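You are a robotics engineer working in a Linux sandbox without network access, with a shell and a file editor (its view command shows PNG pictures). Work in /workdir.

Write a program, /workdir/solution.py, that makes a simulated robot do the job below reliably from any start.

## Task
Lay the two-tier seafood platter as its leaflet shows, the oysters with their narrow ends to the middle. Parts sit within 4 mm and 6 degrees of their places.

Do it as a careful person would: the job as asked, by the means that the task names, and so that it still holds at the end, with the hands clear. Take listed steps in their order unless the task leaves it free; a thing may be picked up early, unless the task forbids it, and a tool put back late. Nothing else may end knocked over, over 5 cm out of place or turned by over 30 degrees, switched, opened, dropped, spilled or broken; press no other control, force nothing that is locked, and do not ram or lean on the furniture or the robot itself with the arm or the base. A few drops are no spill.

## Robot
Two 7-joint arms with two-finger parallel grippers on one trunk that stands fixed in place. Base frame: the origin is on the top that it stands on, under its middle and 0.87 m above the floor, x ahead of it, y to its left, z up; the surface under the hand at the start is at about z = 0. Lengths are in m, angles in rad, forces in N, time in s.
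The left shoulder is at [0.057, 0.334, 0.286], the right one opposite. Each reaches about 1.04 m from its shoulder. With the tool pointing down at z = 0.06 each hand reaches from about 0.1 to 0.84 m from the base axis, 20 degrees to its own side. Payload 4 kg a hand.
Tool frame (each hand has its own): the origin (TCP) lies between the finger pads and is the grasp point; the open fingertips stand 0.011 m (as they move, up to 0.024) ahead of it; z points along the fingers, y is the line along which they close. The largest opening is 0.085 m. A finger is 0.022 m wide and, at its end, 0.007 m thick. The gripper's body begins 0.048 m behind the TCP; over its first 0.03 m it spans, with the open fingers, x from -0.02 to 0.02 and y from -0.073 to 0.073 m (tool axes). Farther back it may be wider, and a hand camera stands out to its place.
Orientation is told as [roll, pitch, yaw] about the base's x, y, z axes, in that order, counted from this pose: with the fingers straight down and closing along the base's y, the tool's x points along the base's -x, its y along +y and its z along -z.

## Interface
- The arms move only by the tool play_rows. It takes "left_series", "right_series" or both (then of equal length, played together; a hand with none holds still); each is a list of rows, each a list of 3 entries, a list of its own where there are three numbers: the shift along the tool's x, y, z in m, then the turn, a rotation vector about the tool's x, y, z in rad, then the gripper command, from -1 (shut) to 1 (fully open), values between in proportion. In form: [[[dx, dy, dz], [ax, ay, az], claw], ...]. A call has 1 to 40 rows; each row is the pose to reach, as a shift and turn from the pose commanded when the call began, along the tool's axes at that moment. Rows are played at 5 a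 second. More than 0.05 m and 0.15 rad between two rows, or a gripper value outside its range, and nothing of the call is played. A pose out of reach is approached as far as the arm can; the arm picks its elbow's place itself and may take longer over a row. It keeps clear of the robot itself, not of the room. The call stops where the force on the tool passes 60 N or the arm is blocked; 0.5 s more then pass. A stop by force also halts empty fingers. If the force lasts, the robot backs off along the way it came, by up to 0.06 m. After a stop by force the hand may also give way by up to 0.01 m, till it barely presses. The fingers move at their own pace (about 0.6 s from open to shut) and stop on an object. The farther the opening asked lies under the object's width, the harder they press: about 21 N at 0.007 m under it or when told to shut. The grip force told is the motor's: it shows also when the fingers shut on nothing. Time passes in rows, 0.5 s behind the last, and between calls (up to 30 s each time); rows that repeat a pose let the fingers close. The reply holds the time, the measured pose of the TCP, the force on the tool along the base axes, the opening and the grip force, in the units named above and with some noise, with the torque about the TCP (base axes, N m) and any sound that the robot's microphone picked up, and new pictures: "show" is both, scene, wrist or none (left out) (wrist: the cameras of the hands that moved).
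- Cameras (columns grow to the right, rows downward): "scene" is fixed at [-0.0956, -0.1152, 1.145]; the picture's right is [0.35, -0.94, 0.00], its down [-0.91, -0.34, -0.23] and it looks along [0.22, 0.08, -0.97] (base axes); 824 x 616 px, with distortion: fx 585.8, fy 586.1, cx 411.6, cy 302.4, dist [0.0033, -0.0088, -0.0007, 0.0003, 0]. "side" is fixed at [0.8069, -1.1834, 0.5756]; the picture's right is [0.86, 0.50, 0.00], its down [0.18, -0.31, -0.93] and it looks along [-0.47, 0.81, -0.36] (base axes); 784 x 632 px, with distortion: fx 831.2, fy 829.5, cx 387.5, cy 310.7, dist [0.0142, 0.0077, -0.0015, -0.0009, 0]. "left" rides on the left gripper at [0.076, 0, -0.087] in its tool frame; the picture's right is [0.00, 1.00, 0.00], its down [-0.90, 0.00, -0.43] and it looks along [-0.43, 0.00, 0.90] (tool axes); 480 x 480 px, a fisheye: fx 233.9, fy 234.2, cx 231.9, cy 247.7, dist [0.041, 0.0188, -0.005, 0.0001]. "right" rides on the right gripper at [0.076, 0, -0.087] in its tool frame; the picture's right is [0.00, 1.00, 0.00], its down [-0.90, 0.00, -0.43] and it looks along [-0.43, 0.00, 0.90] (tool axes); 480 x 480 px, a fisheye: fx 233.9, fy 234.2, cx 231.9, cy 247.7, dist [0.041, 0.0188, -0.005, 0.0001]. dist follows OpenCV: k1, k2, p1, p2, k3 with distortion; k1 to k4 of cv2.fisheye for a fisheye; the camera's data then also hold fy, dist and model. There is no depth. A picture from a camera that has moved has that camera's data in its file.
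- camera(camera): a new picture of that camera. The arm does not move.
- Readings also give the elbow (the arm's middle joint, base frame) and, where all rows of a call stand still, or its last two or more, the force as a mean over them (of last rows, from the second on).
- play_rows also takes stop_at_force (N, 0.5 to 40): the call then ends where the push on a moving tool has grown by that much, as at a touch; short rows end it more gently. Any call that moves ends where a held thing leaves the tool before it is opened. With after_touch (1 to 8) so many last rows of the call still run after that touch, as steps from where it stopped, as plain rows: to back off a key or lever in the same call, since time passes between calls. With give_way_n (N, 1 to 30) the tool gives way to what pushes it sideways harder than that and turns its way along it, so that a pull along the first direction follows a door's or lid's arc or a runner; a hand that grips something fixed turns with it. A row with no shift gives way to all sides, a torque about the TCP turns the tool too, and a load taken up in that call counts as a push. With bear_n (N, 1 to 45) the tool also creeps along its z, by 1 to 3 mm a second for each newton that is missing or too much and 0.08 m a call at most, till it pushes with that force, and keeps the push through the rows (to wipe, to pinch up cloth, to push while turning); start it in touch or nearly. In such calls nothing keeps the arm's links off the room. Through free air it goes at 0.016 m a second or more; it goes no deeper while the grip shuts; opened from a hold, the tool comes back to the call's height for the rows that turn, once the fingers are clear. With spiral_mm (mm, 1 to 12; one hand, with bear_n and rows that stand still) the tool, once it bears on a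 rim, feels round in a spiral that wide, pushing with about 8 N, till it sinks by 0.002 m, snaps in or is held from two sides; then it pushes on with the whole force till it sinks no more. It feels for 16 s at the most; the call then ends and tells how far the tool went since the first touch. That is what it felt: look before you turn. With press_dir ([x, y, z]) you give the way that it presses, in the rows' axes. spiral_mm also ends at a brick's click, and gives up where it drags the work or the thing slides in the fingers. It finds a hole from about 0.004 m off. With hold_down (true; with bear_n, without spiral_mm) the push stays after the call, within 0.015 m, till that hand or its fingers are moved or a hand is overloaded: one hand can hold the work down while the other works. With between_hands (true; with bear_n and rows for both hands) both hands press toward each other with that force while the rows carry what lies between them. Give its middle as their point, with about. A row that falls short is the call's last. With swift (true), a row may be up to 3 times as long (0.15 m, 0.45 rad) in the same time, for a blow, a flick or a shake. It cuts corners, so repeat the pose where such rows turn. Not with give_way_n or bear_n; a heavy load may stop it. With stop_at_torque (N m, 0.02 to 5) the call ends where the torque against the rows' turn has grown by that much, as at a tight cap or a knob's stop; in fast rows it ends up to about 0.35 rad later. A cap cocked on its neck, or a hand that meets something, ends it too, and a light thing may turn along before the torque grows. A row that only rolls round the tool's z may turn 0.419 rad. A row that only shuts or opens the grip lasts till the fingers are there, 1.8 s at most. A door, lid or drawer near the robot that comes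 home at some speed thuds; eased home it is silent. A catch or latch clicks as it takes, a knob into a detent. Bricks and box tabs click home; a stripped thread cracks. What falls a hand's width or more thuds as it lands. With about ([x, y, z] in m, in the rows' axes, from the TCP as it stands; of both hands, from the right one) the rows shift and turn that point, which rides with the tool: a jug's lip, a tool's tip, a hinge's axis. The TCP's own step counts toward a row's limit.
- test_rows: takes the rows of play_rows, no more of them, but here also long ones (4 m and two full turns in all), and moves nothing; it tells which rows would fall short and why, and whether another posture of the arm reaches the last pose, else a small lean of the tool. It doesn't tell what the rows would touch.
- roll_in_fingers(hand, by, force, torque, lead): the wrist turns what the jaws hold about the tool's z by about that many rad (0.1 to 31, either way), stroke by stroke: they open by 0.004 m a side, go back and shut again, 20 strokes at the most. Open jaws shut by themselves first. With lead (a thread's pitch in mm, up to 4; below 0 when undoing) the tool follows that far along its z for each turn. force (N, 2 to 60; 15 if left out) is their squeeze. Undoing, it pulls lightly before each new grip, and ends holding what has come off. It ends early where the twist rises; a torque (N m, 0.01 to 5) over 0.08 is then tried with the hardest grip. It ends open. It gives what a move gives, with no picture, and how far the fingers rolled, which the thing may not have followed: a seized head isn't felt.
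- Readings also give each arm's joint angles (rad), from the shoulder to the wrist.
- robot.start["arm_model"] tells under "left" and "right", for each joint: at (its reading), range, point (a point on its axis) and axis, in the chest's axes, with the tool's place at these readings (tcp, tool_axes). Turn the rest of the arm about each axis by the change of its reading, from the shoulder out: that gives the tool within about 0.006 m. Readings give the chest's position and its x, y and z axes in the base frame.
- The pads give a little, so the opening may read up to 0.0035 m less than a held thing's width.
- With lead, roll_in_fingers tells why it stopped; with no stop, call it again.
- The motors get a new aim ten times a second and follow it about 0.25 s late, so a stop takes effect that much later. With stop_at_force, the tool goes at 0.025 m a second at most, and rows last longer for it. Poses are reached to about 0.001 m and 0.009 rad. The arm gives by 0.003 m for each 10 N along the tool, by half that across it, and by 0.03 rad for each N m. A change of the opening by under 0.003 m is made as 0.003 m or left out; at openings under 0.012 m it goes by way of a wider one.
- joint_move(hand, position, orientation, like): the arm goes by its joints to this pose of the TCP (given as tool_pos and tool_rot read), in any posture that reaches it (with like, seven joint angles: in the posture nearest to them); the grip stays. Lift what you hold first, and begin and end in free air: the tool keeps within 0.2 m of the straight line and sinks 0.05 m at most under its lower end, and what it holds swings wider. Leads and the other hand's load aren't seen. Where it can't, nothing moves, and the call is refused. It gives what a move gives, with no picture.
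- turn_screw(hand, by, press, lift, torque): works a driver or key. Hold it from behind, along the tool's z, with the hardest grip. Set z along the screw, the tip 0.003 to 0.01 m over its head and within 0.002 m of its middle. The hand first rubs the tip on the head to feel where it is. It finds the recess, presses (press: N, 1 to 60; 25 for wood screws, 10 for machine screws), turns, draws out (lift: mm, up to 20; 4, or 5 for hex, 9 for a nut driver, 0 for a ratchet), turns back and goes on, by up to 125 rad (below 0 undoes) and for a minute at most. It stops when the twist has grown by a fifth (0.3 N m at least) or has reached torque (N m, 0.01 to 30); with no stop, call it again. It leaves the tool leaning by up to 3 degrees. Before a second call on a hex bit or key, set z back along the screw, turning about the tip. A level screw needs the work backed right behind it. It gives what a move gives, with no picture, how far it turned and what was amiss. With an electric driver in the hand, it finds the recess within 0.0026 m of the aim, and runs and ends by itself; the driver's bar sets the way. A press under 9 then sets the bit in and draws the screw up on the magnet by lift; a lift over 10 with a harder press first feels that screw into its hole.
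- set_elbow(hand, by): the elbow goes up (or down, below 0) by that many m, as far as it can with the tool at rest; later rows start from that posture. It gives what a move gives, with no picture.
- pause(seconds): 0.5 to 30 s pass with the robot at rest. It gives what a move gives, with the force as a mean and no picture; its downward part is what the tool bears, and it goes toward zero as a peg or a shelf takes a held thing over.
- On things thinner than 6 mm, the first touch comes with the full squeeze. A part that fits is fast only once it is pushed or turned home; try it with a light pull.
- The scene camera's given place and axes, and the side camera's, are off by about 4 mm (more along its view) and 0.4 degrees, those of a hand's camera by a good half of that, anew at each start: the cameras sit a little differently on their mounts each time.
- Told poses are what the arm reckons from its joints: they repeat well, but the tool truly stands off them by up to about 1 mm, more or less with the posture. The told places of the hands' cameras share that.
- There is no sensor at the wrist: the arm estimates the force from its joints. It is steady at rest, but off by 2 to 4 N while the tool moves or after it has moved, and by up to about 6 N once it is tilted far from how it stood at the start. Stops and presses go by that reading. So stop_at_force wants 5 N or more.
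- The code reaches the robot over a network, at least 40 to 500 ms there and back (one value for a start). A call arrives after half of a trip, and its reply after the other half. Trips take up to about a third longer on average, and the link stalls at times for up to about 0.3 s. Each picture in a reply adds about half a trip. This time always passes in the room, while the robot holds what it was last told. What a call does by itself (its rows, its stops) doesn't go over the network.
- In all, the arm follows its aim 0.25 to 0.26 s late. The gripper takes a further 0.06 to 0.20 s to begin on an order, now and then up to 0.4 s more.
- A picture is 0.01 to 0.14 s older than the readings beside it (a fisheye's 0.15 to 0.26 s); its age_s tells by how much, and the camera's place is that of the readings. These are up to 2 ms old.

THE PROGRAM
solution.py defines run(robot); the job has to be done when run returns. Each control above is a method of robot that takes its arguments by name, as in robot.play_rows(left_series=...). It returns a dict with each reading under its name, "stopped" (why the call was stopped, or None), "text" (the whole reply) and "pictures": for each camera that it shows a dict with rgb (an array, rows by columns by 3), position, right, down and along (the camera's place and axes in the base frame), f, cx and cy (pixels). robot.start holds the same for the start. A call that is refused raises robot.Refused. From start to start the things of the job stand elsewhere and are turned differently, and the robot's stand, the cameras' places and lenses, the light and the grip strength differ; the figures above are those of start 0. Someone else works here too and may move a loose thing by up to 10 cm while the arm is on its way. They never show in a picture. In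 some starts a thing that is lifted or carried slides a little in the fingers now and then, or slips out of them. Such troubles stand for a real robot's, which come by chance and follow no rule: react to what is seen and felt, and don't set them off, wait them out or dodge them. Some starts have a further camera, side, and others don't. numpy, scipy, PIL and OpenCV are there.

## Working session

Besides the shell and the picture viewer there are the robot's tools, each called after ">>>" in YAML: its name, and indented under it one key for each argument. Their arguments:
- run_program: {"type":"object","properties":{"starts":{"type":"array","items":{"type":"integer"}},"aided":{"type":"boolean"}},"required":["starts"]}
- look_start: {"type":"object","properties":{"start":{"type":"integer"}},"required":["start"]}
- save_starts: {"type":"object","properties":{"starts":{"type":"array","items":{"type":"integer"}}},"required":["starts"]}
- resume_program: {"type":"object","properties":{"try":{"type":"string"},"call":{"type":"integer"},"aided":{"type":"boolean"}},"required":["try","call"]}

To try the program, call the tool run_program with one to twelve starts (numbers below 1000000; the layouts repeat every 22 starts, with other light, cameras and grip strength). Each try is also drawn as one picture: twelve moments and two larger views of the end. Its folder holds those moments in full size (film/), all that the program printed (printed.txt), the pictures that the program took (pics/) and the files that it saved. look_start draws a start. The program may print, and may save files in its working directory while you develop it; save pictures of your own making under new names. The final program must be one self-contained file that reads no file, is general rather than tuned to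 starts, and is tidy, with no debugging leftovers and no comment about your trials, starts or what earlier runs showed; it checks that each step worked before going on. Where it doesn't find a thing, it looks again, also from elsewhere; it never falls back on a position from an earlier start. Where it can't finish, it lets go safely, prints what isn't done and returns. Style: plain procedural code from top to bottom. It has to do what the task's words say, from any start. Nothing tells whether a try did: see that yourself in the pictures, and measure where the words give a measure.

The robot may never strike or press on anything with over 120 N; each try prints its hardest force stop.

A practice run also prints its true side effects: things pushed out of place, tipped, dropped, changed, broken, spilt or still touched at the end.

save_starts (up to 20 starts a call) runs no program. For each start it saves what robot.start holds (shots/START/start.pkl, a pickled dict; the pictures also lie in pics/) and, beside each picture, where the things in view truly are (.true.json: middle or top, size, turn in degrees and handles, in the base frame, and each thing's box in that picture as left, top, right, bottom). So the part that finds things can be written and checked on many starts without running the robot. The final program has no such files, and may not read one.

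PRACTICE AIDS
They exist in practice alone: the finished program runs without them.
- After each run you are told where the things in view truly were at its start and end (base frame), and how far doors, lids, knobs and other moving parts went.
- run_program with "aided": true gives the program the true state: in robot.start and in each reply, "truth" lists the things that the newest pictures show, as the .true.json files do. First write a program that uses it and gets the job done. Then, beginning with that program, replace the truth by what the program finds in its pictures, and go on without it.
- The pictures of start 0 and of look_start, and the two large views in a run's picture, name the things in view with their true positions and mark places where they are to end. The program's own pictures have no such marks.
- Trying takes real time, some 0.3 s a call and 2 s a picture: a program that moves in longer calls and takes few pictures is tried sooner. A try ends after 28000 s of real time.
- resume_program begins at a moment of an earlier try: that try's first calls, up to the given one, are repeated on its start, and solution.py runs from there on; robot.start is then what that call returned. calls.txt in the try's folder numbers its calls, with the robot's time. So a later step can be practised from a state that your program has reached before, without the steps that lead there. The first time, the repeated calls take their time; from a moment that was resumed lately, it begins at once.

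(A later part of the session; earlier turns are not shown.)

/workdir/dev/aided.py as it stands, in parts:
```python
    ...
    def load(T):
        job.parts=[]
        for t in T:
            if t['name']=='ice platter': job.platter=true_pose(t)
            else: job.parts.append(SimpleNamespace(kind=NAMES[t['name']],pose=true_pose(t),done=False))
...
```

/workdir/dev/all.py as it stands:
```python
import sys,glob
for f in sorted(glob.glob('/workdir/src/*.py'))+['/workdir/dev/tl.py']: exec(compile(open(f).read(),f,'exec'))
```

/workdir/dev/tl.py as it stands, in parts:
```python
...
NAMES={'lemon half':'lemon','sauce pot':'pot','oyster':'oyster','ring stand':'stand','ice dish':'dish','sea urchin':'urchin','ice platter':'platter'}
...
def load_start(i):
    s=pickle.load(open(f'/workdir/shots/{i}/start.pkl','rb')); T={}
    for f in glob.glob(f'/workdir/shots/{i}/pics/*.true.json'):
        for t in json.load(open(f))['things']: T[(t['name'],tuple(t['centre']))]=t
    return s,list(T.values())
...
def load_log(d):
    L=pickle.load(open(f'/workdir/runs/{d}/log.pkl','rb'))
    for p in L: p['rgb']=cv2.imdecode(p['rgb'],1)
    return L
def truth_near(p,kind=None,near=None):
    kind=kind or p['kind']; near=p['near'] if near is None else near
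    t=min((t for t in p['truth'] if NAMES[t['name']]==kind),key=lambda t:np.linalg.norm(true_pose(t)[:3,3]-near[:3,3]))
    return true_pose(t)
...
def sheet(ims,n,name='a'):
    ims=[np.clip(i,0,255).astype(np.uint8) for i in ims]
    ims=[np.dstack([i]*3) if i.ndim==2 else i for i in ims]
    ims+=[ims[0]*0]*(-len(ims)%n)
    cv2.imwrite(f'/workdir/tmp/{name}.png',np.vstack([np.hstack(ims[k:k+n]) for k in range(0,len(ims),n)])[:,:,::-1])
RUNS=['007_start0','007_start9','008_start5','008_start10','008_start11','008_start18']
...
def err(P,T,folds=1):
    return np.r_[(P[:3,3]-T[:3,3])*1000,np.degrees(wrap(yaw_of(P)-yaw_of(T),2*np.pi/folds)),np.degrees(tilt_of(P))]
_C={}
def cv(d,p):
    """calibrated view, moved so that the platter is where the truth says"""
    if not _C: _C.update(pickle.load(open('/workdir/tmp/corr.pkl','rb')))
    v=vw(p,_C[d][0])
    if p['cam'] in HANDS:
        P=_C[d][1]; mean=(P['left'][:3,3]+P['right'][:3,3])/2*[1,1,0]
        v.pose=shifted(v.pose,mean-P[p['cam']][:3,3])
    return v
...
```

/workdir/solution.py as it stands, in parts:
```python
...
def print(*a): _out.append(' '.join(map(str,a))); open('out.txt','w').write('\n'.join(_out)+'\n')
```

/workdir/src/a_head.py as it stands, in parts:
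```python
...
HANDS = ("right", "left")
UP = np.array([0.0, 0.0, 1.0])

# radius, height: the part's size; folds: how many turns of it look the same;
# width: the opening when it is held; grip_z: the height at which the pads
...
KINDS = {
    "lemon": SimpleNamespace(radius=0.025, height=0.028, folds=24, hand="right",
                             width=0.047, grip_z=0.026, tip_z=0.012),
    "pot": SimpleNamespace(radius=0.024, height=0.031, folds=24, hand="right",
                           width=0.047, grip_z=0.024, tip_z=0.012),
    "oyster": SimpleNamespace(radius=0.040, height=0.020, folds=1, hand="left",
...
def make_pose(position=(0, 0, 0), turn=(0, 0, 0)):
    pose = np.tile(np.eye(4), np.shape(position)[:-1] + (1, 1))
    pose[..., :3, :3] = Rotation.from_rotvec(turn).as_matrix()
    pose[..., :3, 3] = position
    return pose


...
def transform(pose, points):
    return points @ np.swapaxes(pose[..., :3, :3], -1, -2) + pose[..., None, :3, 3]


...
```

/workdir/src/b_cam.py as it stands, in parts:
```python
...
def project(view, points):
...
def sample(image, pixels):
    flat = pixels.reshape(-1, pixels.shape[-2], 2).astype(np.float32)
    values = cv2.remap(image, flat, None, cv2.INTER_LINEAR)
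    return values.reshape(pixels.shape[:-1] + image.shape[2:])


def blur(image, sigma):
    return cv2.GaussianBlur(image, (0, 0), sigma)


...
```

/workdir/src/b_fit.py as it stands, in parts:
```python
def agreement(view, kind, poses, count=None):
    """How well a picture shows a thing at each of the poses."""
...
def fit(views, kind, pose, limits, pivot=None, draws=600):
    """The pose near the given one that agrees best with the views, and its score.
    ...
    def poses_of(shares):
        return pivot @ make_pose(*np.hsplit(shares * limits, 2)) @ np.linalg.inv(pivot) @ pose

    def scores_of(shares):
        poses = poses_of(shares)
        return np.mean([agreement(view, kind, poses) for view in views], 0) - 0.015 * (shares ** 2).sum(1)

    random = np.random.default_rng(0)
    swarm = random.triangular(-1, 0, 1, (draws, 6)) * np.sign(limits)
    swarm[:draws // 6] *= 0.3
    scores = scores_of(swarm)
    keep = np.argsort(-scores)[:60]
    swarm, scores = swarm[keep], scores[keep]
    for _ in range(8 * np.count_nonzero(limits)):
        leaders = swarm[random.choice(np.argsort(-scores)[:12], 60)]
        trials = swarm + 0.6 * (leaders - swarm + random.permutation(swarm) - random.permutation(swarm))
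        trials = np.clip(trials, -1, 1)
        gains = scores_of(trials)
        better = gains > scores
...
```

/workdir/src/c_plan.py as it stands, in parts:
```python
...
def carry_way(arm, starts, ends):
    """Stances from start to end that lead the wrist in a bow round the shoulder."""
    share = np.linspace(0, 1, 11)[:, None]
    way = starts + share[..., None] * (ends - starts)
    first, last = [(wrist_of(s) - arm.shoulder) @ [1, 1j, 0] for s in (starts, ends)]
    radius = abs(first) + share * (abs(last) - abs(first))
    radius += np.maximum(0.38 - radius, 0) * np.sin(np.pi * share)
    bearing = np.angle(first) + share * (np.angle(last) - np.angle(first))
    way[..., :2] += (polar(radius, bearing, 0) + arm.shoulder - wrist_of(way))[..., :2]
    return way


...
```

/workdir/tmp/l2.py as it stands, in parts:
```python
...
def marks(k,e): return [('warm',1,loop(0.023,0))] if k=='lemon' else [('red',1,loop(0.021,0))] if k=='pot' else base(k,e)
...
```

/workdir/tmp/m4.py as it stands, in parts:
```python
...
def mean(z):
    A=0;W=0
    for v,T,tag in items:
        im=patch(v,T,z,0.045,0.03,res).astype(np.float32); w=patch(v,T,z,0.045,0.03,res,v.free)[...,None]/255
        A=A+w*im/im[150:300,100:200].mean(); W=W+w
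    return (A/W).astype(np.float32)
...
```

View /workdir/tmp/a.png

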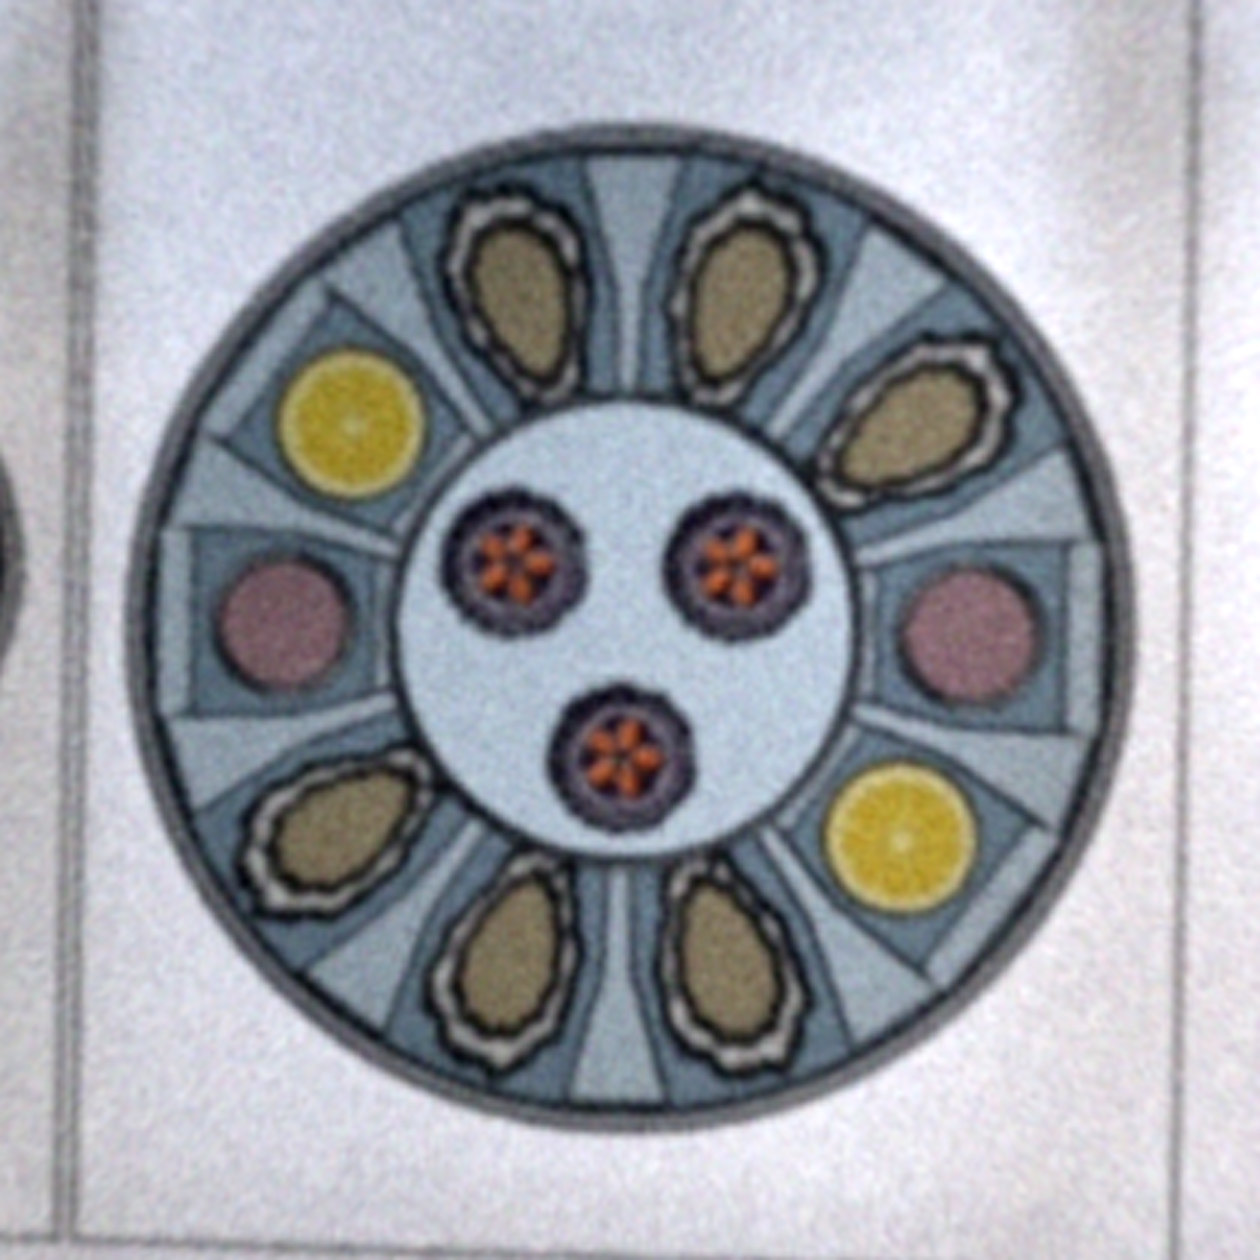

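```bash
cd /workdir && python3 - <<'E'
s=open('/workdir/src/b_fit.py').read()
s=s.replace('''    swarm = random.triangular(-1, 0, 1, (draws, 6)) * np.sign(limits)
    swarm[:draws // 6] *= 0.3
''','''    swarm = random.uniform(-1, 1, (draws, 6)) * np.sign(limits) * random.choice([0.2, 0.5, 1, 1], (draws, 1))
''')
s+='''def flat_limits(kind, shift, turn=np.pi):
    """Bounds for the fit of a thing that stands upright at a known height."""
    folds = KINDS[kind].folds if kind in KINDS else 2
    return [shift, shift, 0, 0, 0, 0 if folds == ROUND else min(turn, 1.1 * np.pi / folds)]


def search(view, kind, low, high, z):
    """Upright things of a kind in a rectangle of the counter, as (pose, score), best first."""
    step = 0.0025 if kind == "stand" else 0.005
    grid = np.stack(np.meshgrid(np.arange(low[0], high[0], step), np.arange(low[1], high[1], step), z), -1)[:, :, 0]
    rough = np.array([agreement(view, kind, make_pose(row), 2) for row in grid], np.float32)
    peaks = (rough == cv2.dilate(rough, np.ones((13, 13)))) & (rough > 0.12)
    spots = grid[peaks][np.argsort(-rough[peaks])[:9 if kind == "oyster" else 4]]
    limits = flat_limits(kind, {"dish": 0.03, "platter": 0.02, "oyster": 0.018}.get(kind, 0.007))
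    found = [fit([view], kind, make_pose(spot), limits, draws=2400) for spot in spots]
    return sorted(found, key=lambda entry: -entry[1])


'''
open('/workdir/src/b_fit.py','w').write(s)
s=open('/workdir/src/a_head.py').read()
s=s.replace('folds=24','folds=ROUND').replace('UP = np.array([0.0, 0.0, 1.0])\n','UP = np.array([0.0, 0.0, 1.0])\nROUND = 24\n')
open('/workdir/src/a_head.py','w').write(s)
E
cat > tmp/s1.py <<'E'
exec(open('dev/all.py').read())
np.set_printoptions(precision=2)
cv2.setNumThreads(1)
R=[];TM={}
for d in RUNS[int(sys.argv[1])::2]:
    L=load_log(d); T={}
    for p in L[:14]:
        for t in p['truth']: T[(t['name'],tuple(np.round(t['centre'],2)))]=t
    for i,p in enumerate(L[:14]):
        if p['tag']=='calib' and p['position'][2]<0.25: continue
        v=cv(d,p); mid=_C[d][1]['left'][:3,3]
        for k in list(KINDS)+['platter']:
            t0=time.time()
            F=search(v,k,(-0.03,mid[1]-0.55),(0.65,mid[1]+0.55),0.004*(k in('oyster','urchin'))); TM.setdefault(k,[]).append(time.time()-t0)
            for P,sc in F:
                Q=truth_near({'truth':T.values()},k,P); e=err(P,Q,KINDS[k].folds if k in KINDS else 2)
                R.append((d,i,p['tag'],k,sc,np.hypot(*e[:2]),abs(e[3]),P,Q))
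print({k:round(np.mean(t),2) for k,t in TM.items()})
pickle.dump(R,open(f'tmp/s{sys.argv[1]}.pkl','wb'))
E
cat > tmp/s2.py <<'E'
exec(open('dev/all.py').read())
np.set_printoptions(precision=2)
R=pickle.load(open('tmp/s0.pkl','rb'))+pickle.load(open('tmp/s1.pkl','rb'))
for k in list(KINDS)+['platter']:
  for sc in (False,True):
    r=[a for a in R if a[3]==k and (a[2]=='scene')==sc]
    ok=lambda a:a[5]<(20 if sc else 6) and (a[6]<10)
    tp=np.array([a[4] for a in r if ok(a)]); fp=sorted([a for a in r if not ok(a)],key=lambda a:-a[4])
    print(k,'scene' if sc else 'hand','TP',len(tp),np.percentile(tp,[5,25,50,95]) if len(tp) else '','FP',[(a[0][9:],a[1],round(float(a[4]),2),int(a[5]),int(a[6])) for a in fp[:6]])
E
export OMP_NUM_THREADS=1 OPENBLAS_NUM_THREADS=1; python3 tmp/s1.py 0 & python3 tmp/s1.py 1; wait; python3 tmp/s2.py
```

```text
{'lemon': np.float64(0.22), 'pot': np.float64(0.2), 'oyster': np.float64(0.29), 'stand': np.float64(0.91), 'dish': np.float64(0.28), 'urchin': np.float64(0.18), 'platter': np.float64(0.54)}
{'lemon': np.float64(0.22), 'pot': np.float64(0.2), 'oyster': np.float64(0.31), 'stand': np.float64(0.93), 'dish': np.float64(0.29), 'urchin': np.float64(0.19), 'platter': np.float64(0.56)}
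lemon hand TP 54 [0.26 0.45 0.55 0.68] FP [('11', 2, 0.34, 10, 1), ('9', 12, 0.32, 21, 1), ('5', 13, 0.31, 9, 0), ('11', 9, 0.28, 23, 3), ('11', 11, 0.27, 135, 3), ('11', 9, 0.26, 171, 3)]
lemon scene TP 11 [0.37 0.52 0.54 0.73] FP [('11', 0, 0.18, 673, 3), ('5', 0, 0.18, 745, 0), ('9', 0, 0.17, 751, 2), ('11', 0, 0.16, 128, 3), ('10', 0, 0.16, 636, 2), ('10', 0, 0.16, 556, 2)]
pot hand TP 65 [0.48 0.94 1.07 1.16] FP [('11', 6, 0.58, 565, 6), ('5', 6, 0.57, 560, 5), ('9', 6, 0.53, 488, 6), ('10', 6, 0.52, 501, 0), ('0', 6, 0.52, 661, 6), ('5', 6, 0.5, 628, 5)]
pot scene TP 12 [0.86 1.05 1.11 1.16] FP [('10', 0, 0.37, 500, 0), ('18', 0, 0.35, 712, 4), ('9', 0, 0.34, 485, 6), ('10', 0, 0.33, 637, 0), ('9', 0, 0.32, 555, 6), ('0', 0, 0.32, 733, 6)]
oyster hand TP 138 [0.37 0.51 0.61 0.76] FP [('11', 2, 0.52, 7, 0), ('18', 11, 0.36, 3, 15), ('5', 13, 0.36, 654, 53), ('0', 12, 0.35, 16, 130), ('9', 13, 0.35, 3, 11), ('18', 4, 0.35, 10, 38)]
oyster scene TP 36 [0.67 0.7  0.77 0.89] FP [('10', 0, 0.29, 468, 19), ('11', 0, 0.28, 381, 3), ('11', 0, 0.27, 453, 11), ('9', 0, 0.27, 294, 20), ('5', 0, 0.25, 219, 44), ('11', 0, 0.25, 294, 38)]
stand hand TP 30 [0.5  0.75 0.88 1.06] FP [('11', 12, 0.46, 6, 0), ('5', 11, 0.4, 411, 14), ('11', 6, 0.4, 525, 15), ('10', 13, 0.38, 288, 9), ('9', 7, 0.38, 349, 13), ('9', 11, 0.38, 261, 39)]
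stand scene TP 6 [0.8  0.83 0.89 1.04] FP [('0', 0, 0.44, 397, 42), ('5', 0, 0.42, 129, 10), ('11', 0, 0.42, 329, 28), ('10', 0, 0.42, 489, 43), ('11', 0, 0.41, 287, 44), ('11', 0, 0.4, 719, 15)]
dish hand TP 14 [0.49 0.78 0.86 0.99] FP [('11', 12, 0.46, 707, 4), ('10', 11, 0.46, 482, 6), ('9', 13, 0.45, 413, 0), ('18', 12, 0.45, 636, 2), ('10', 12, 0.44, 700, 6), ('0', 13, 0.43, 181, 2)]
dish scene TP 5 [0.83 0.95 0.97 1.  ] FP [('18', 0, 0.42, 406, 2), ('0', 0, 0.41, 365, 2), ('10', 0, 0.4, 356, 6), ('5', 0, 0.38, 282, 1), ('11', 0, 0.38, 466, 4), ('0', 0, 0.38, 635, 2)]
urchin hand TP 74 [0.68 0.88 0.94 1.  ] FP [('10', 9, 0.54, 5, 35), ('18', 9, 0.36, 641, 28), ('5', 13, 0.34, 642, 1), ('5', 9, 0.31, 666, 35), ('0', 12, 0.3, 107, 26), ('10', 4, 0.28, 198, 15)]
urchin scene TP 18 [0.94 0.95 0.96 0.99] FP [('11', 0, 0.34, 712, 18), ('0', 0, 0.08, 223, 5)]
platter hand TP 36 [0.47 0.86 0.97 1.08] FP [('0', 13, 0.65, 6, 0), ('0', 7, 0.55, 67, 0), ('18', 2, 0.55, 67, 0), ('11', 7, 0.54, 67, 0), ('5', 7, 0.53, 67, 0), ('0', 9, 0.52, 67, 0)]
platter scene TP 6 [0.97 1.   1.02 1.13] FP [('5', 0, 0.56, 72, 0), ('9', 0, 0.52, 71, 1), ('0', 0, 0.51, 73, 0), ('18', 0, 0.46, 61, 0), ('9', 0, 0.42, 435, 30), ('18', 0, 0.35, 233, 32)]
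```

```bash
cd /workdir && export OMP_NUM_THREADS=1 OPENBLAS_NUM_THREADS=1; python3 tmp/pl.py 0 2 4 6 8 10 12 14 16 18 20 > tmp/o1 & python3 tmp/pl.py 1 3 5 7 9 11 13 15 17 19 21 > tmp/o2; wait; sort -n tmp/o1 tmp/o2
cat > tmp/col.py <<'E'
exec(open('dev/all.py').read())
np.set_printoptions(precision=2)
R={}
for d in RUNS:
    for p in load_log(d):
        k=p['kind']
        if k not in('lemon','pot','urchin','oyster'): continue
        v=cv(d,p); rgb=v.rgb; free=v.free; level = rgb.mean(2)
        grey = np.median(rgb[(free > 0) & (level >= np.median(level[free > 0]))], 0)
        h=-np.diff(np.log(blur(rgb, 0.7) / grey + 0.04))
        R.setdefault(k,[]).append(np.median(sample(h,project(v,transform(truth_near(p),marks(k,None)[0][2]))),0))
for k,a in R.items(): print(k,np.percentile(a,[0,5,50,95,100],axis=0).T)
E
python3 tmp/col.py
```

```text
0 l:R33/1.6 l:R33/1.7 p:R15/0.5 p:R0/0.0 o:L21/2.1 o:L21/2.6 o:L15/1.6 o:L0/1.2 o:L0/1.2 o:L0/1.3 s:R0/0.0 d:R0/0.0 u:L0/0.1 u:L0/0.1 u:L0/0.0 2s
1 l:R51/2.3 l:R8/0.5 p:R0/0.0 p:R0/0.0 o:L0/0.4 o:L0/1.1 o:L0/0.8 o:L0/1.3 o:L0/1.7 o:L0/1.3 s:R0/0.0 d:R0/0.0 u:L0/1.4 u:L0/0.2 u:L0/0.0 2s
2 p:R51/5.7 p:R15/0.5 l:R-8/0.6 l:R0/0.0 o:L-21/2.5 o:L-21/2.7 o:L15/1.8 o:L0/0.5 o:L0/1.2 o:L0/1.1 s:R0/0.0 d:R0/0.0 u:L0/0.1 u:L0/0.1 u:L0/0.0 2s
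3 l:R33/1.3 p:R0/0.0 p:R0/0.0 l:R15/0.6 o:L15/1.8 o:L8/1.2 o:L0/1.1 o:L0/1.2 o:L0/1.6 o:L15/1.3 s:R0/0.0 d:R0/0.0 u:L0/0.1 u:L0/0.1 u:L0/0.0 2s
4 p:R39/1.9 l:R27/1.0 l:R21/0.9 p:R0/0.0 o:L0/1.0 o:L0/1.1 o:L0/0.8 o:L0/1.5 o:L0/1.2 o:L0/1.3 s:R15/0.7 d:R0/0.0 u:L0/0.1 u:L0/0.0 u:L0/0.1 2s
5 l:L-15/3.3 l:R33/1.3 p:R8/0.3 p:R0/0.0 o:L21/2.3 o:L-15/2.0 o:L-8/1.5 o:L0/1.2 o:L0/1.2 o:L0/1.4 s:R0/0.0 d:R0/0.0 u:L0/0.1 u:L0/0.1 u:L0/0.0 3s
6 l:R27/1.6 p:R21/0.8 l:R45/2.2 p:R0/0.0 o:L-15/1.9 o:L-15/2.5 o:L8/1.2 o:L0/0.7 o:L0/1.2 o:L0/1.4 s:R0/0.0 d:R0/0.0 u:L0/0.1 u:L0/0.1 u:L0/0.0 2s
7 p:R15/0.5 l:R0/0.0 l:R0/0.0 p:R0/0.0 o:L-21/2.7 o:L21/1.7 o:L21/1.8 o:L0/1.3 o:L0/0.9 o:L0/1.3 s:R21/0.9 d:R0/0.0 u:L0/0.1 u:L0/0.0 u:L0/0.1 2s
8 l:R33/1.5 p:R27/1.1 l:R0/0.0 pot:NONE o:L-8/1.7 o:L-8/1.4 o:L0/0.9 o:L0/1.3 o:L0/1.2 o:L0/1.3 s:R0/0.0 d:R0/0.0 u:L0/0.7 u:L0/1.0 u:L0/0.1 4s
9 p:R8/0.3 p:R0/0.0 l:R0/0.0 l:R0/0.0 o:L-15/2.2 o:L15/1.3 o:L0/0.5 o:L0/1.6 o:L0/1.6 o:L8/1.4 s:R15/0.6 d:R0/0.0 u:L0/0.1 u:L0/0.1 u:L0/0.0 2s
10 l:R21/0.9 p:R8/0.3 l:R0/0.0 p:R0/0.0 o:L15/1.8 o:L8/1.6 o:L15/1.2 o:L0/1.5 o:L0/1.3 o:L0/1.3 s:R21/0.9 d:R0/0.0 u:L0/0.1 u:L0/0.0 u:L0/0.1 2s
11 l:R33/1.6 p:R15/0.9 p:R8/0.3 l:R0/0.2 o:L-15/2.0 o:L15/1.3 o:L8/1.3 o:L0/1.2 o:L0/1.2 o:L0/1.3 s:R0/0.0 d:R0/0.2 u:L0/0.1 u:L0/0.0 u:L0/0.1 2s
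12 l:R33/1.4 l:R8/0.3 p:R0/0.2 p:R0/0.0 o:L-15/2.2 o:L8/1.4 o:L0/0.4 o:L0/1.7 o:L8/1.7 o:L8/1.4 s:R0/0.0 d:R0/0.0 u:L0/0.2 u:L0/0.1 u:L0/0.0 2s
13 l:R33/1.5 l:R33/1.3 p:R39/1.4 p:R0/0.0 o:L-21/2.3 o:L21/2.4 o:L8/1.9 o:L0/0.6 o:L0/1.2 o:L0/1.3 s:R0/0.0 d:R0/0.0 u:L0/0.1 u:L0/0.1 u:L0/0.0 2s
14 l:R39/1.9 p:R8/0.3 l:R0/0.0 p:R0/1.1 o:L27/2.3 o:L21/2.3 o:L15/2.9 o:L0/1.6 o:L0/1.3 o:L0/1.4 s:R0/0.0 d:R0/0.0 u:L0/0.1 u:L0/0.1 u:L0/0.0 2s
15 l:R21/1.5 p:R15/1.7 l:R15/0.6 p:R0/0.0 o:L15/2.0 o:L15/1.3 o:L15/1.3 o:L0/1.6 o:L0/1.2 o:L0/1.5 s:R0/0.0 d:R0/0.0 u:L0/0.1 u:L0/0.0 u:L0/0.1 2s
16 l:R27/1.2 p:R8/0.5 l:R8/0.3 p:R0/0.0 o:L-21/2.3 o:L15/2.3 o:L8/1.3 o:L0/0.5 o:L0/1.3 o:L0/1.3 s:R15/0.7 d:R0/0.0 u:L0/0.1 u:L0/0.1 u:L0/0.0 2s
17 l:R8/0.7 l:R0/0.3 p:R0/0.1 p:R0/0.0 o:L27/2.9 o:L27/2.0 o:L15/1.2 o:L-8/1.8 o:L15/1.7 o:L0/1.2 s:R21/0.8 d:R0/0.0 u:L0/0.1 u:L0/0.1 u:L0/0.0 2s
18 l:R39/1.5 p:R8/0.9 l:R8/0.5 p:R0/0.0 o:L-15/2.0 o:L15/1.6 o:L8/1.3 o:L0/1.2 o:L0/1.2 o:L0/1.3 s:R0/0.0 d:R0/0.0 u:L0/0.1 u:L0/0.0 u:L0/0.1 2s
19 p:R33/1.3 l:R21/1.2 l:R15/0.5 p:R0/0.0 o:L8/1.1 o:L0/1.1 o:L0/0.8 o:L0/1.5 o:L0/1.2 o:L0/1.4 s:R21/0.9 d:R0/0.0 u:L0/0.1 u:L0/0.0 u:L0/0.1 2s
20 p:R33/1.5 p:R27/1.1 l:R8/0.3 l:R0/0.0 o:L-8/1.6 o:L8/1.0 o:L8/1.4 o:L0/1.2 o:L0/1.1 o:L0/1.3 s:R0/0.0 d:R0/0.0 u:L0/0.1 u:L0/0.1 u:L0/0.0 2s
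21 l:R27/1.6 p:R27/1.1 l:R0/0.0 p:R0/0.2 o:L27/2.5 o:L27/1.9 o:L15/2.1 o:L-8/1.8 o:L-8/1.5 o:L0/1.4 s:R0/0.0 d:R0/0.0 u:L0/0.1 u:L0/0.0 u:L0/0.1 2s
lemon [[0.   0.07 0.11 0.17 0.19]
 [0.   0.44 0.75 0.9  1.  ]]
pot [[ 0.22  0.24  0.3   0.34  0.35]
 [-0.06 -0.06  0.    0.05  0.08]]
oyster [[0.02 0.04 0.07 0.12 0.14]
 [0.1  0.13 0.17 0.23 0.25]]
urchin [[0.5  0.52 0.56 0.62 0.64]
 [0.33 0.35 0.5  0.6  0.65]]
```

```bash
cd /workdir && cat > tmp/pl8.py <<'E'
exec(open('dev/all.py').read())
s,T=load_start(8)
for t in T: print(t['name'],t['centre'])
ims=[cv2.resize(s['pictures'][c]['rgb'],(824,616)) for c in s['pictures'] if c in('scene','right')]
sheet(ims,2)
E
python3 tmp/pl8.py
```

```text
ice platter [0.337, 0.054, 0.017]
ring stand [0.275, -0.2, 0.05]
ice dish [0.443, -0.252, 0.017]
sauce pot [0.559, -0.398, 0.016]
oyster [0.297, 0.432, 0.014]
oyster [0.298, 0.36, 0.014]
oyster [0.3, 0.288, 0.014]
lemon half [0.339, -0.443, 0.014]
sauce pot [0.061, -0.167, 0.016]
oyster [0.401, 0.434, 0.014]
oyster [0.402, 0.362, 0.014]
oyster [0.404, 0.29, 0.014]
lemon half [0.177, -0.365, 0.014]
sea urchin [0.493, 0.436, 0.018]
sea urchin [0.495, 0.364, 0.018]
sea urchin [0.497, 0.293, 0.018]
```

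View /workdir/tmp/a.png

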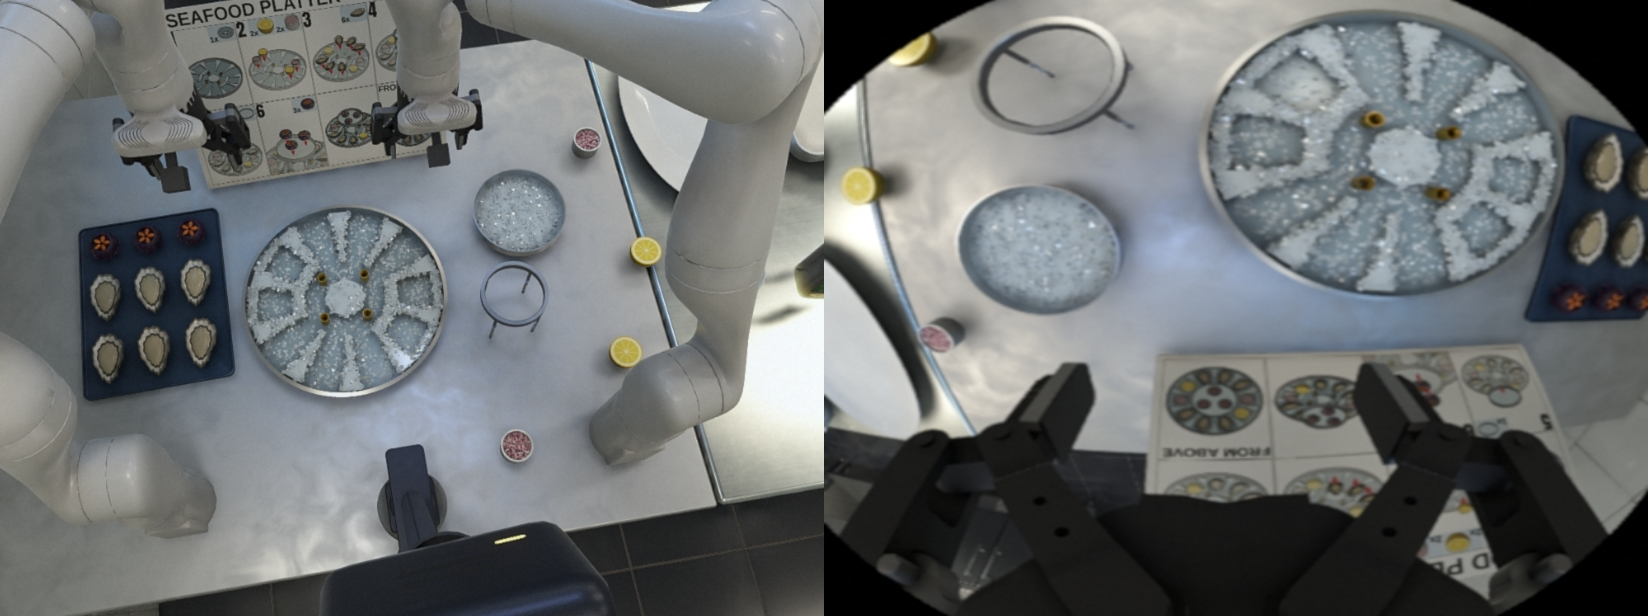

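```bash
cd /workdir && python3 - <<'E'
s=open('/workdir/src/c_plan.py').read()
s=s.replace("    radius = abs(first) + share * (abs(last) - abs(first))\n","    radius = abs(first + share * (last - first))\n")
open('/workdir/src/c_plan.py','w').write(s)
E
export OMP_NUM_THREADS=1; python3 tmp/pl.py 8 2 5 1 14 17
cat > tmp/g1.py <<'E'
exec(open('dev/all.py').read())
for d in RUNS:
    R={}
    for p in load_log(d):
        if p['tag'] in('lifted','above'): R.setdefault(p['kind'],[]).append((p['read'][p['cam']+'_opening']*1000,p['read'][p['cam']+'_gripper_force']))
    print(d,' | '.join(f"{k} {np.min(a,0)[0]:.1f}-{np.max(a,0)[0]:.1f} F{np.min(a,0)[1]:.0f}-{np.max(a,0)[1]:.0f}" for k,a in R.items()))
for i in range(22):
    s,T=load_start(i); y={}
    for t in T: y.setdefault(NAMES[t['name']],[]).append(int(t['yaw']))
    print(i,{k:y.get(k) for k in('platter','dish','stand','urchin')},s['left_tool_pos'],s['right_tool_pos'])
E
python3 tmp/g1.py
```

```text
8 l:R33/1.5 p:R27/1.1 l:R0/0.0 p:R0/0.0 o:L-8/1.7 o:L-8/1.4 o:L0/0.9 o:L0/1.3 o:L0/1.2 o:L0/1.3 s:R0/0.0 d:R0/0.0 u:L0/0.7 u:L0/1.0 u:L0/0.1 2s
2 p:R51/5.7 p:R15/0.5 l:R-8/0.6 l:R0/0.0 o:L-21/2.5 o:L-21/2.7 o:L15/1.8 o:L0/0.5 o:L0/1.2 o:L0/1.1 s:R0/0.0 d:R0/0.0 u:L0/0.1 u:L0/0.1 u:L0/0.0 2s
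5 l:L-15/3.3 l:R33/1.3 p:R8/0.3 p:R0/0.0 o:L21/2.3 o:L-15/2.0 o:L-8/1.5 o:L0/1.2 o:L0/1.2 o:L0/1.4 s:R0/0.0 d:R0/0.0 u:L0/0.1 u:L0/0.1 u:L0/0.0 3s
1 l:R51/2.3 l:R8/0.5 p:R0/0.0 p:R0/0.0 o:L0/0.4 o:L0/1.1 o:L0/0.8 o:L0/1.3 o:L0/1.7 o:L0/1.3 s:R0/0.0 d:R0/0.0 u:L0/1.4 u:L0/0.2 u:L0/0.0 2s
14 l:R39/1.9 p:R8/0.3 l:R0/0.0 p:R0/1.1 o:L27/2.3 o:L21/2.3 o:L15/2.4 o:L0/1.6 o:L0/1.3 o:L0/1.4 s:R0/0.0 d:R0/0.0 u:L0/0.1 u:L0/0.1 u:L0/0.0 2s
17 l:R8/0.7 l:R0/0.3 p:R0/0.1 p:R0/0.0 o:L-27/2.8 o:L27/2.0 o:L15/1.2 o:L-8/1.8 o:L15/1.7 o:L0/1.2 s:R21/0.8 d:R0/0.0 u:L0/0.1 u:L0/0.1 u:L0/0.0 2s
007_start0 lemon 46.7-46.7 F20-21 | pot 47.3-47.6 F20-21 | oyster 48.1-48.1 F20-21 | stand 6.4-6.4 F20-21 | dish 3.2-3.2 F17-18 | urchin 42.9-44.4 F18-20
007_start9 pot 47.3-47.3 F24-24 | lemon 46.5-46.5 F24-24 | oyster 47.9-47.9 F23-24 | stand 7.3-7.3 F24-24 | dish 4.8-4.8 F22-22 | urchin 41.7-43.1 F20-23
008_start5 lemon 47.3-47.3 F13-14 | pot 47.3-47.6 F14-17 | oyster 48.1-48.1 F14-15 | stand 6.5-6.5 F35-36 | dish 2.9-2.9 F32-32 | urchin 44.7-45.2 F11-12
008_start10 lemon 47.2-47.6 F10-10 | pot 47.2-47.6 F11-13 | oyster 48.0-48.0 F11-12 | stand 7.6-7.6 F23-23 | dish 4.8-4.8 F21-21 | urchin 45.2-45.6 F8-9
008_start11 lemon 47.7-47.7 F8-9 | pot 47.3-47.7 F10-11 | oyster 48.1-48.1 F7-9 | stand 6.3-6.3 F21-21 | dish 3.2-3.2 F18-18 | urchin 45.6-45.6 F8-8
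008_start18 lemon 46.6-47.7 F10-11 | pot 46.6-47.4 F10-12 | oyster 48.1-48.1 F10-11 | stand 6.3-6.3 F24-25 | dish 3.3-3.3 F22-22 | urchin 45.1-45.5 F8-10
0 {'platter': [-92], 'dish': [-92], 'stand': [-85], 'urchin': [-90, -90, -90]} [0.4075, 0.213, 0.2887] [0.4453, -0.114, 0.2713]
1 {'platter': [-90], 'dish': [-83], 'stand': [-152], 'urchin': [-89, -89, -89]} [0.5094, 0.3656, 0.3102] [0.4566, -0.0518, 0.2643]
2 {'platter': [-90], 'dish': [-94], 'stand': [-87], 'urchin': [-108, -108, -108]} [0.4895, 0.236, 0.2412] [0.4351, -0.1495, 0.3484]
3 {'platter': [-89], 'dish': [-96], 'stand': [-90], 'urchin': [-88, -88, -88]} [0.3753, -0.025, 0.2792] [0.4606, -0.537, 0.3032]
4 {'platter': [-88], 'dish': [79], 'stand': [-100], 'urchin': [-92, -92, -92]} [0.4079, 0.2116, 0.3372] [0.4543, -0.0692, 0.2892]
5 {'platter': [-92], 'dish': [-91], 'stand': [4], 'urchin': [-102, -102, -102]} [0.5132, 0.3601, 0.2705] [0.3688, -0.0731, 0.3247]
6 {'platter': [-89], 'dish': [-90], 'stand': [-100], 'urchin': [-94, -94, -94]} [0.3853, 0.2506, 0.3206] [0.37, -0.0703, 0.3407]
7 {'platter': [-89], 'dish': [-91], 'stand': [-85], 'urchin': [-80, -80, -80]} [0.5, 0.437, 0.2825] [0.5349, -0.096, 0.2408]
8 {'platter': [-93], 'dish': [-109], 'stand': [-90], 'urchin': [-89, -89, -89]} [0.4136, 0.2013, 0.3425] [0.4505, -0.0916, 0.2563]
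9 {'platter': [-89], 'dish': [-90], 'stand': [-148], 'urchin': [-97, -97, -97]} [0.4509, 0.0897, 0.3098] [0.4533, -0.4355, 0.2949]
10 {'platter': [-90], 'dish': [68], 'stand': [-169], 'urchin': [-77, -77, -77]} [0.4554, 0.296, 0.2944] [0.3751, -0.035, 0.3042]
11 {'platter': [-90], 'dish': [19], 'stand': [-90], 'urchin': [-88, -88, -88]} [0.4174, 0.1917, 0.3097] [0.4364, -0.144, 0.2765]
12 {'platter': [-95], 'dish': [-69], 'stand': [-94], 'urchin': [-90, -90, -90]} [0.5389, 0.0691, 0.3122] [0.437, -0.4284, 0.2915]
13 {'platter': [-91], 'dish': [-87], 'stand': [-116], 'urchin': [-89, -89, -89]} [0.4229, 0.3418, 0.2951] [0.5366, -0.0885, 0.2881]
14 {'platter': [-89], 'dish': [154], 'stand': [-7], 'urchin': [-89, -89, -89]} [0.5041, 0.4972, 0.2915] [0.3757, -0.0235, 0.3027]
15 {'platter': [-90], 'dish': [-78], 'stand': [-97], 'urchin': [-94, -94, -94]} [0.4708, 0.2714, 0.2851] [0.3639, -0.0959, 0.3433]
16 {'platter': [-93], 'dish': [112], 'stand': [175], 'urchin': [-90, -90, -90]} [0.463, 0.4946, 0.3169] [0.3762, 0.0002, 0.2695]
17 {'platter': [-90], 'dish': [-79], 'stand': [-68], 'urchin': [-84, -84, -84]} [0.4388, 0.1373, 0.3318] [0.4296, -0.1654, 0.2666]
18 {'platter': [-89], 'dish': [177], 'stand': [-96], 'urchin': [-88, -88, -88]} [0.3626, 0.2828, 0.3299] [0.4457, -0.1135, 0.2612]
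19 {'platter': [-89], 'dish': [-107], 'stand': [138], 'urchin': [-89, -89, -89]} [0.408, 0.2124, 0.311] [0.4863, -0.2417, 0.3265]
20 {'platter': [-90], 'dish': [-84], 'stand': [-88], 'urchin': [-87, -87, -87]} [0.5098, 0.3472, 0.2414] [0.4519, -0.0847, 0.2551]
21 {'platter': [-89], 'dish': [-9], 'stand': [-90], 'urchin': [-94, -94, -94]} [0.43, 0.1624, 0.3085] [0.4273, -0.1705, 0.327]
```

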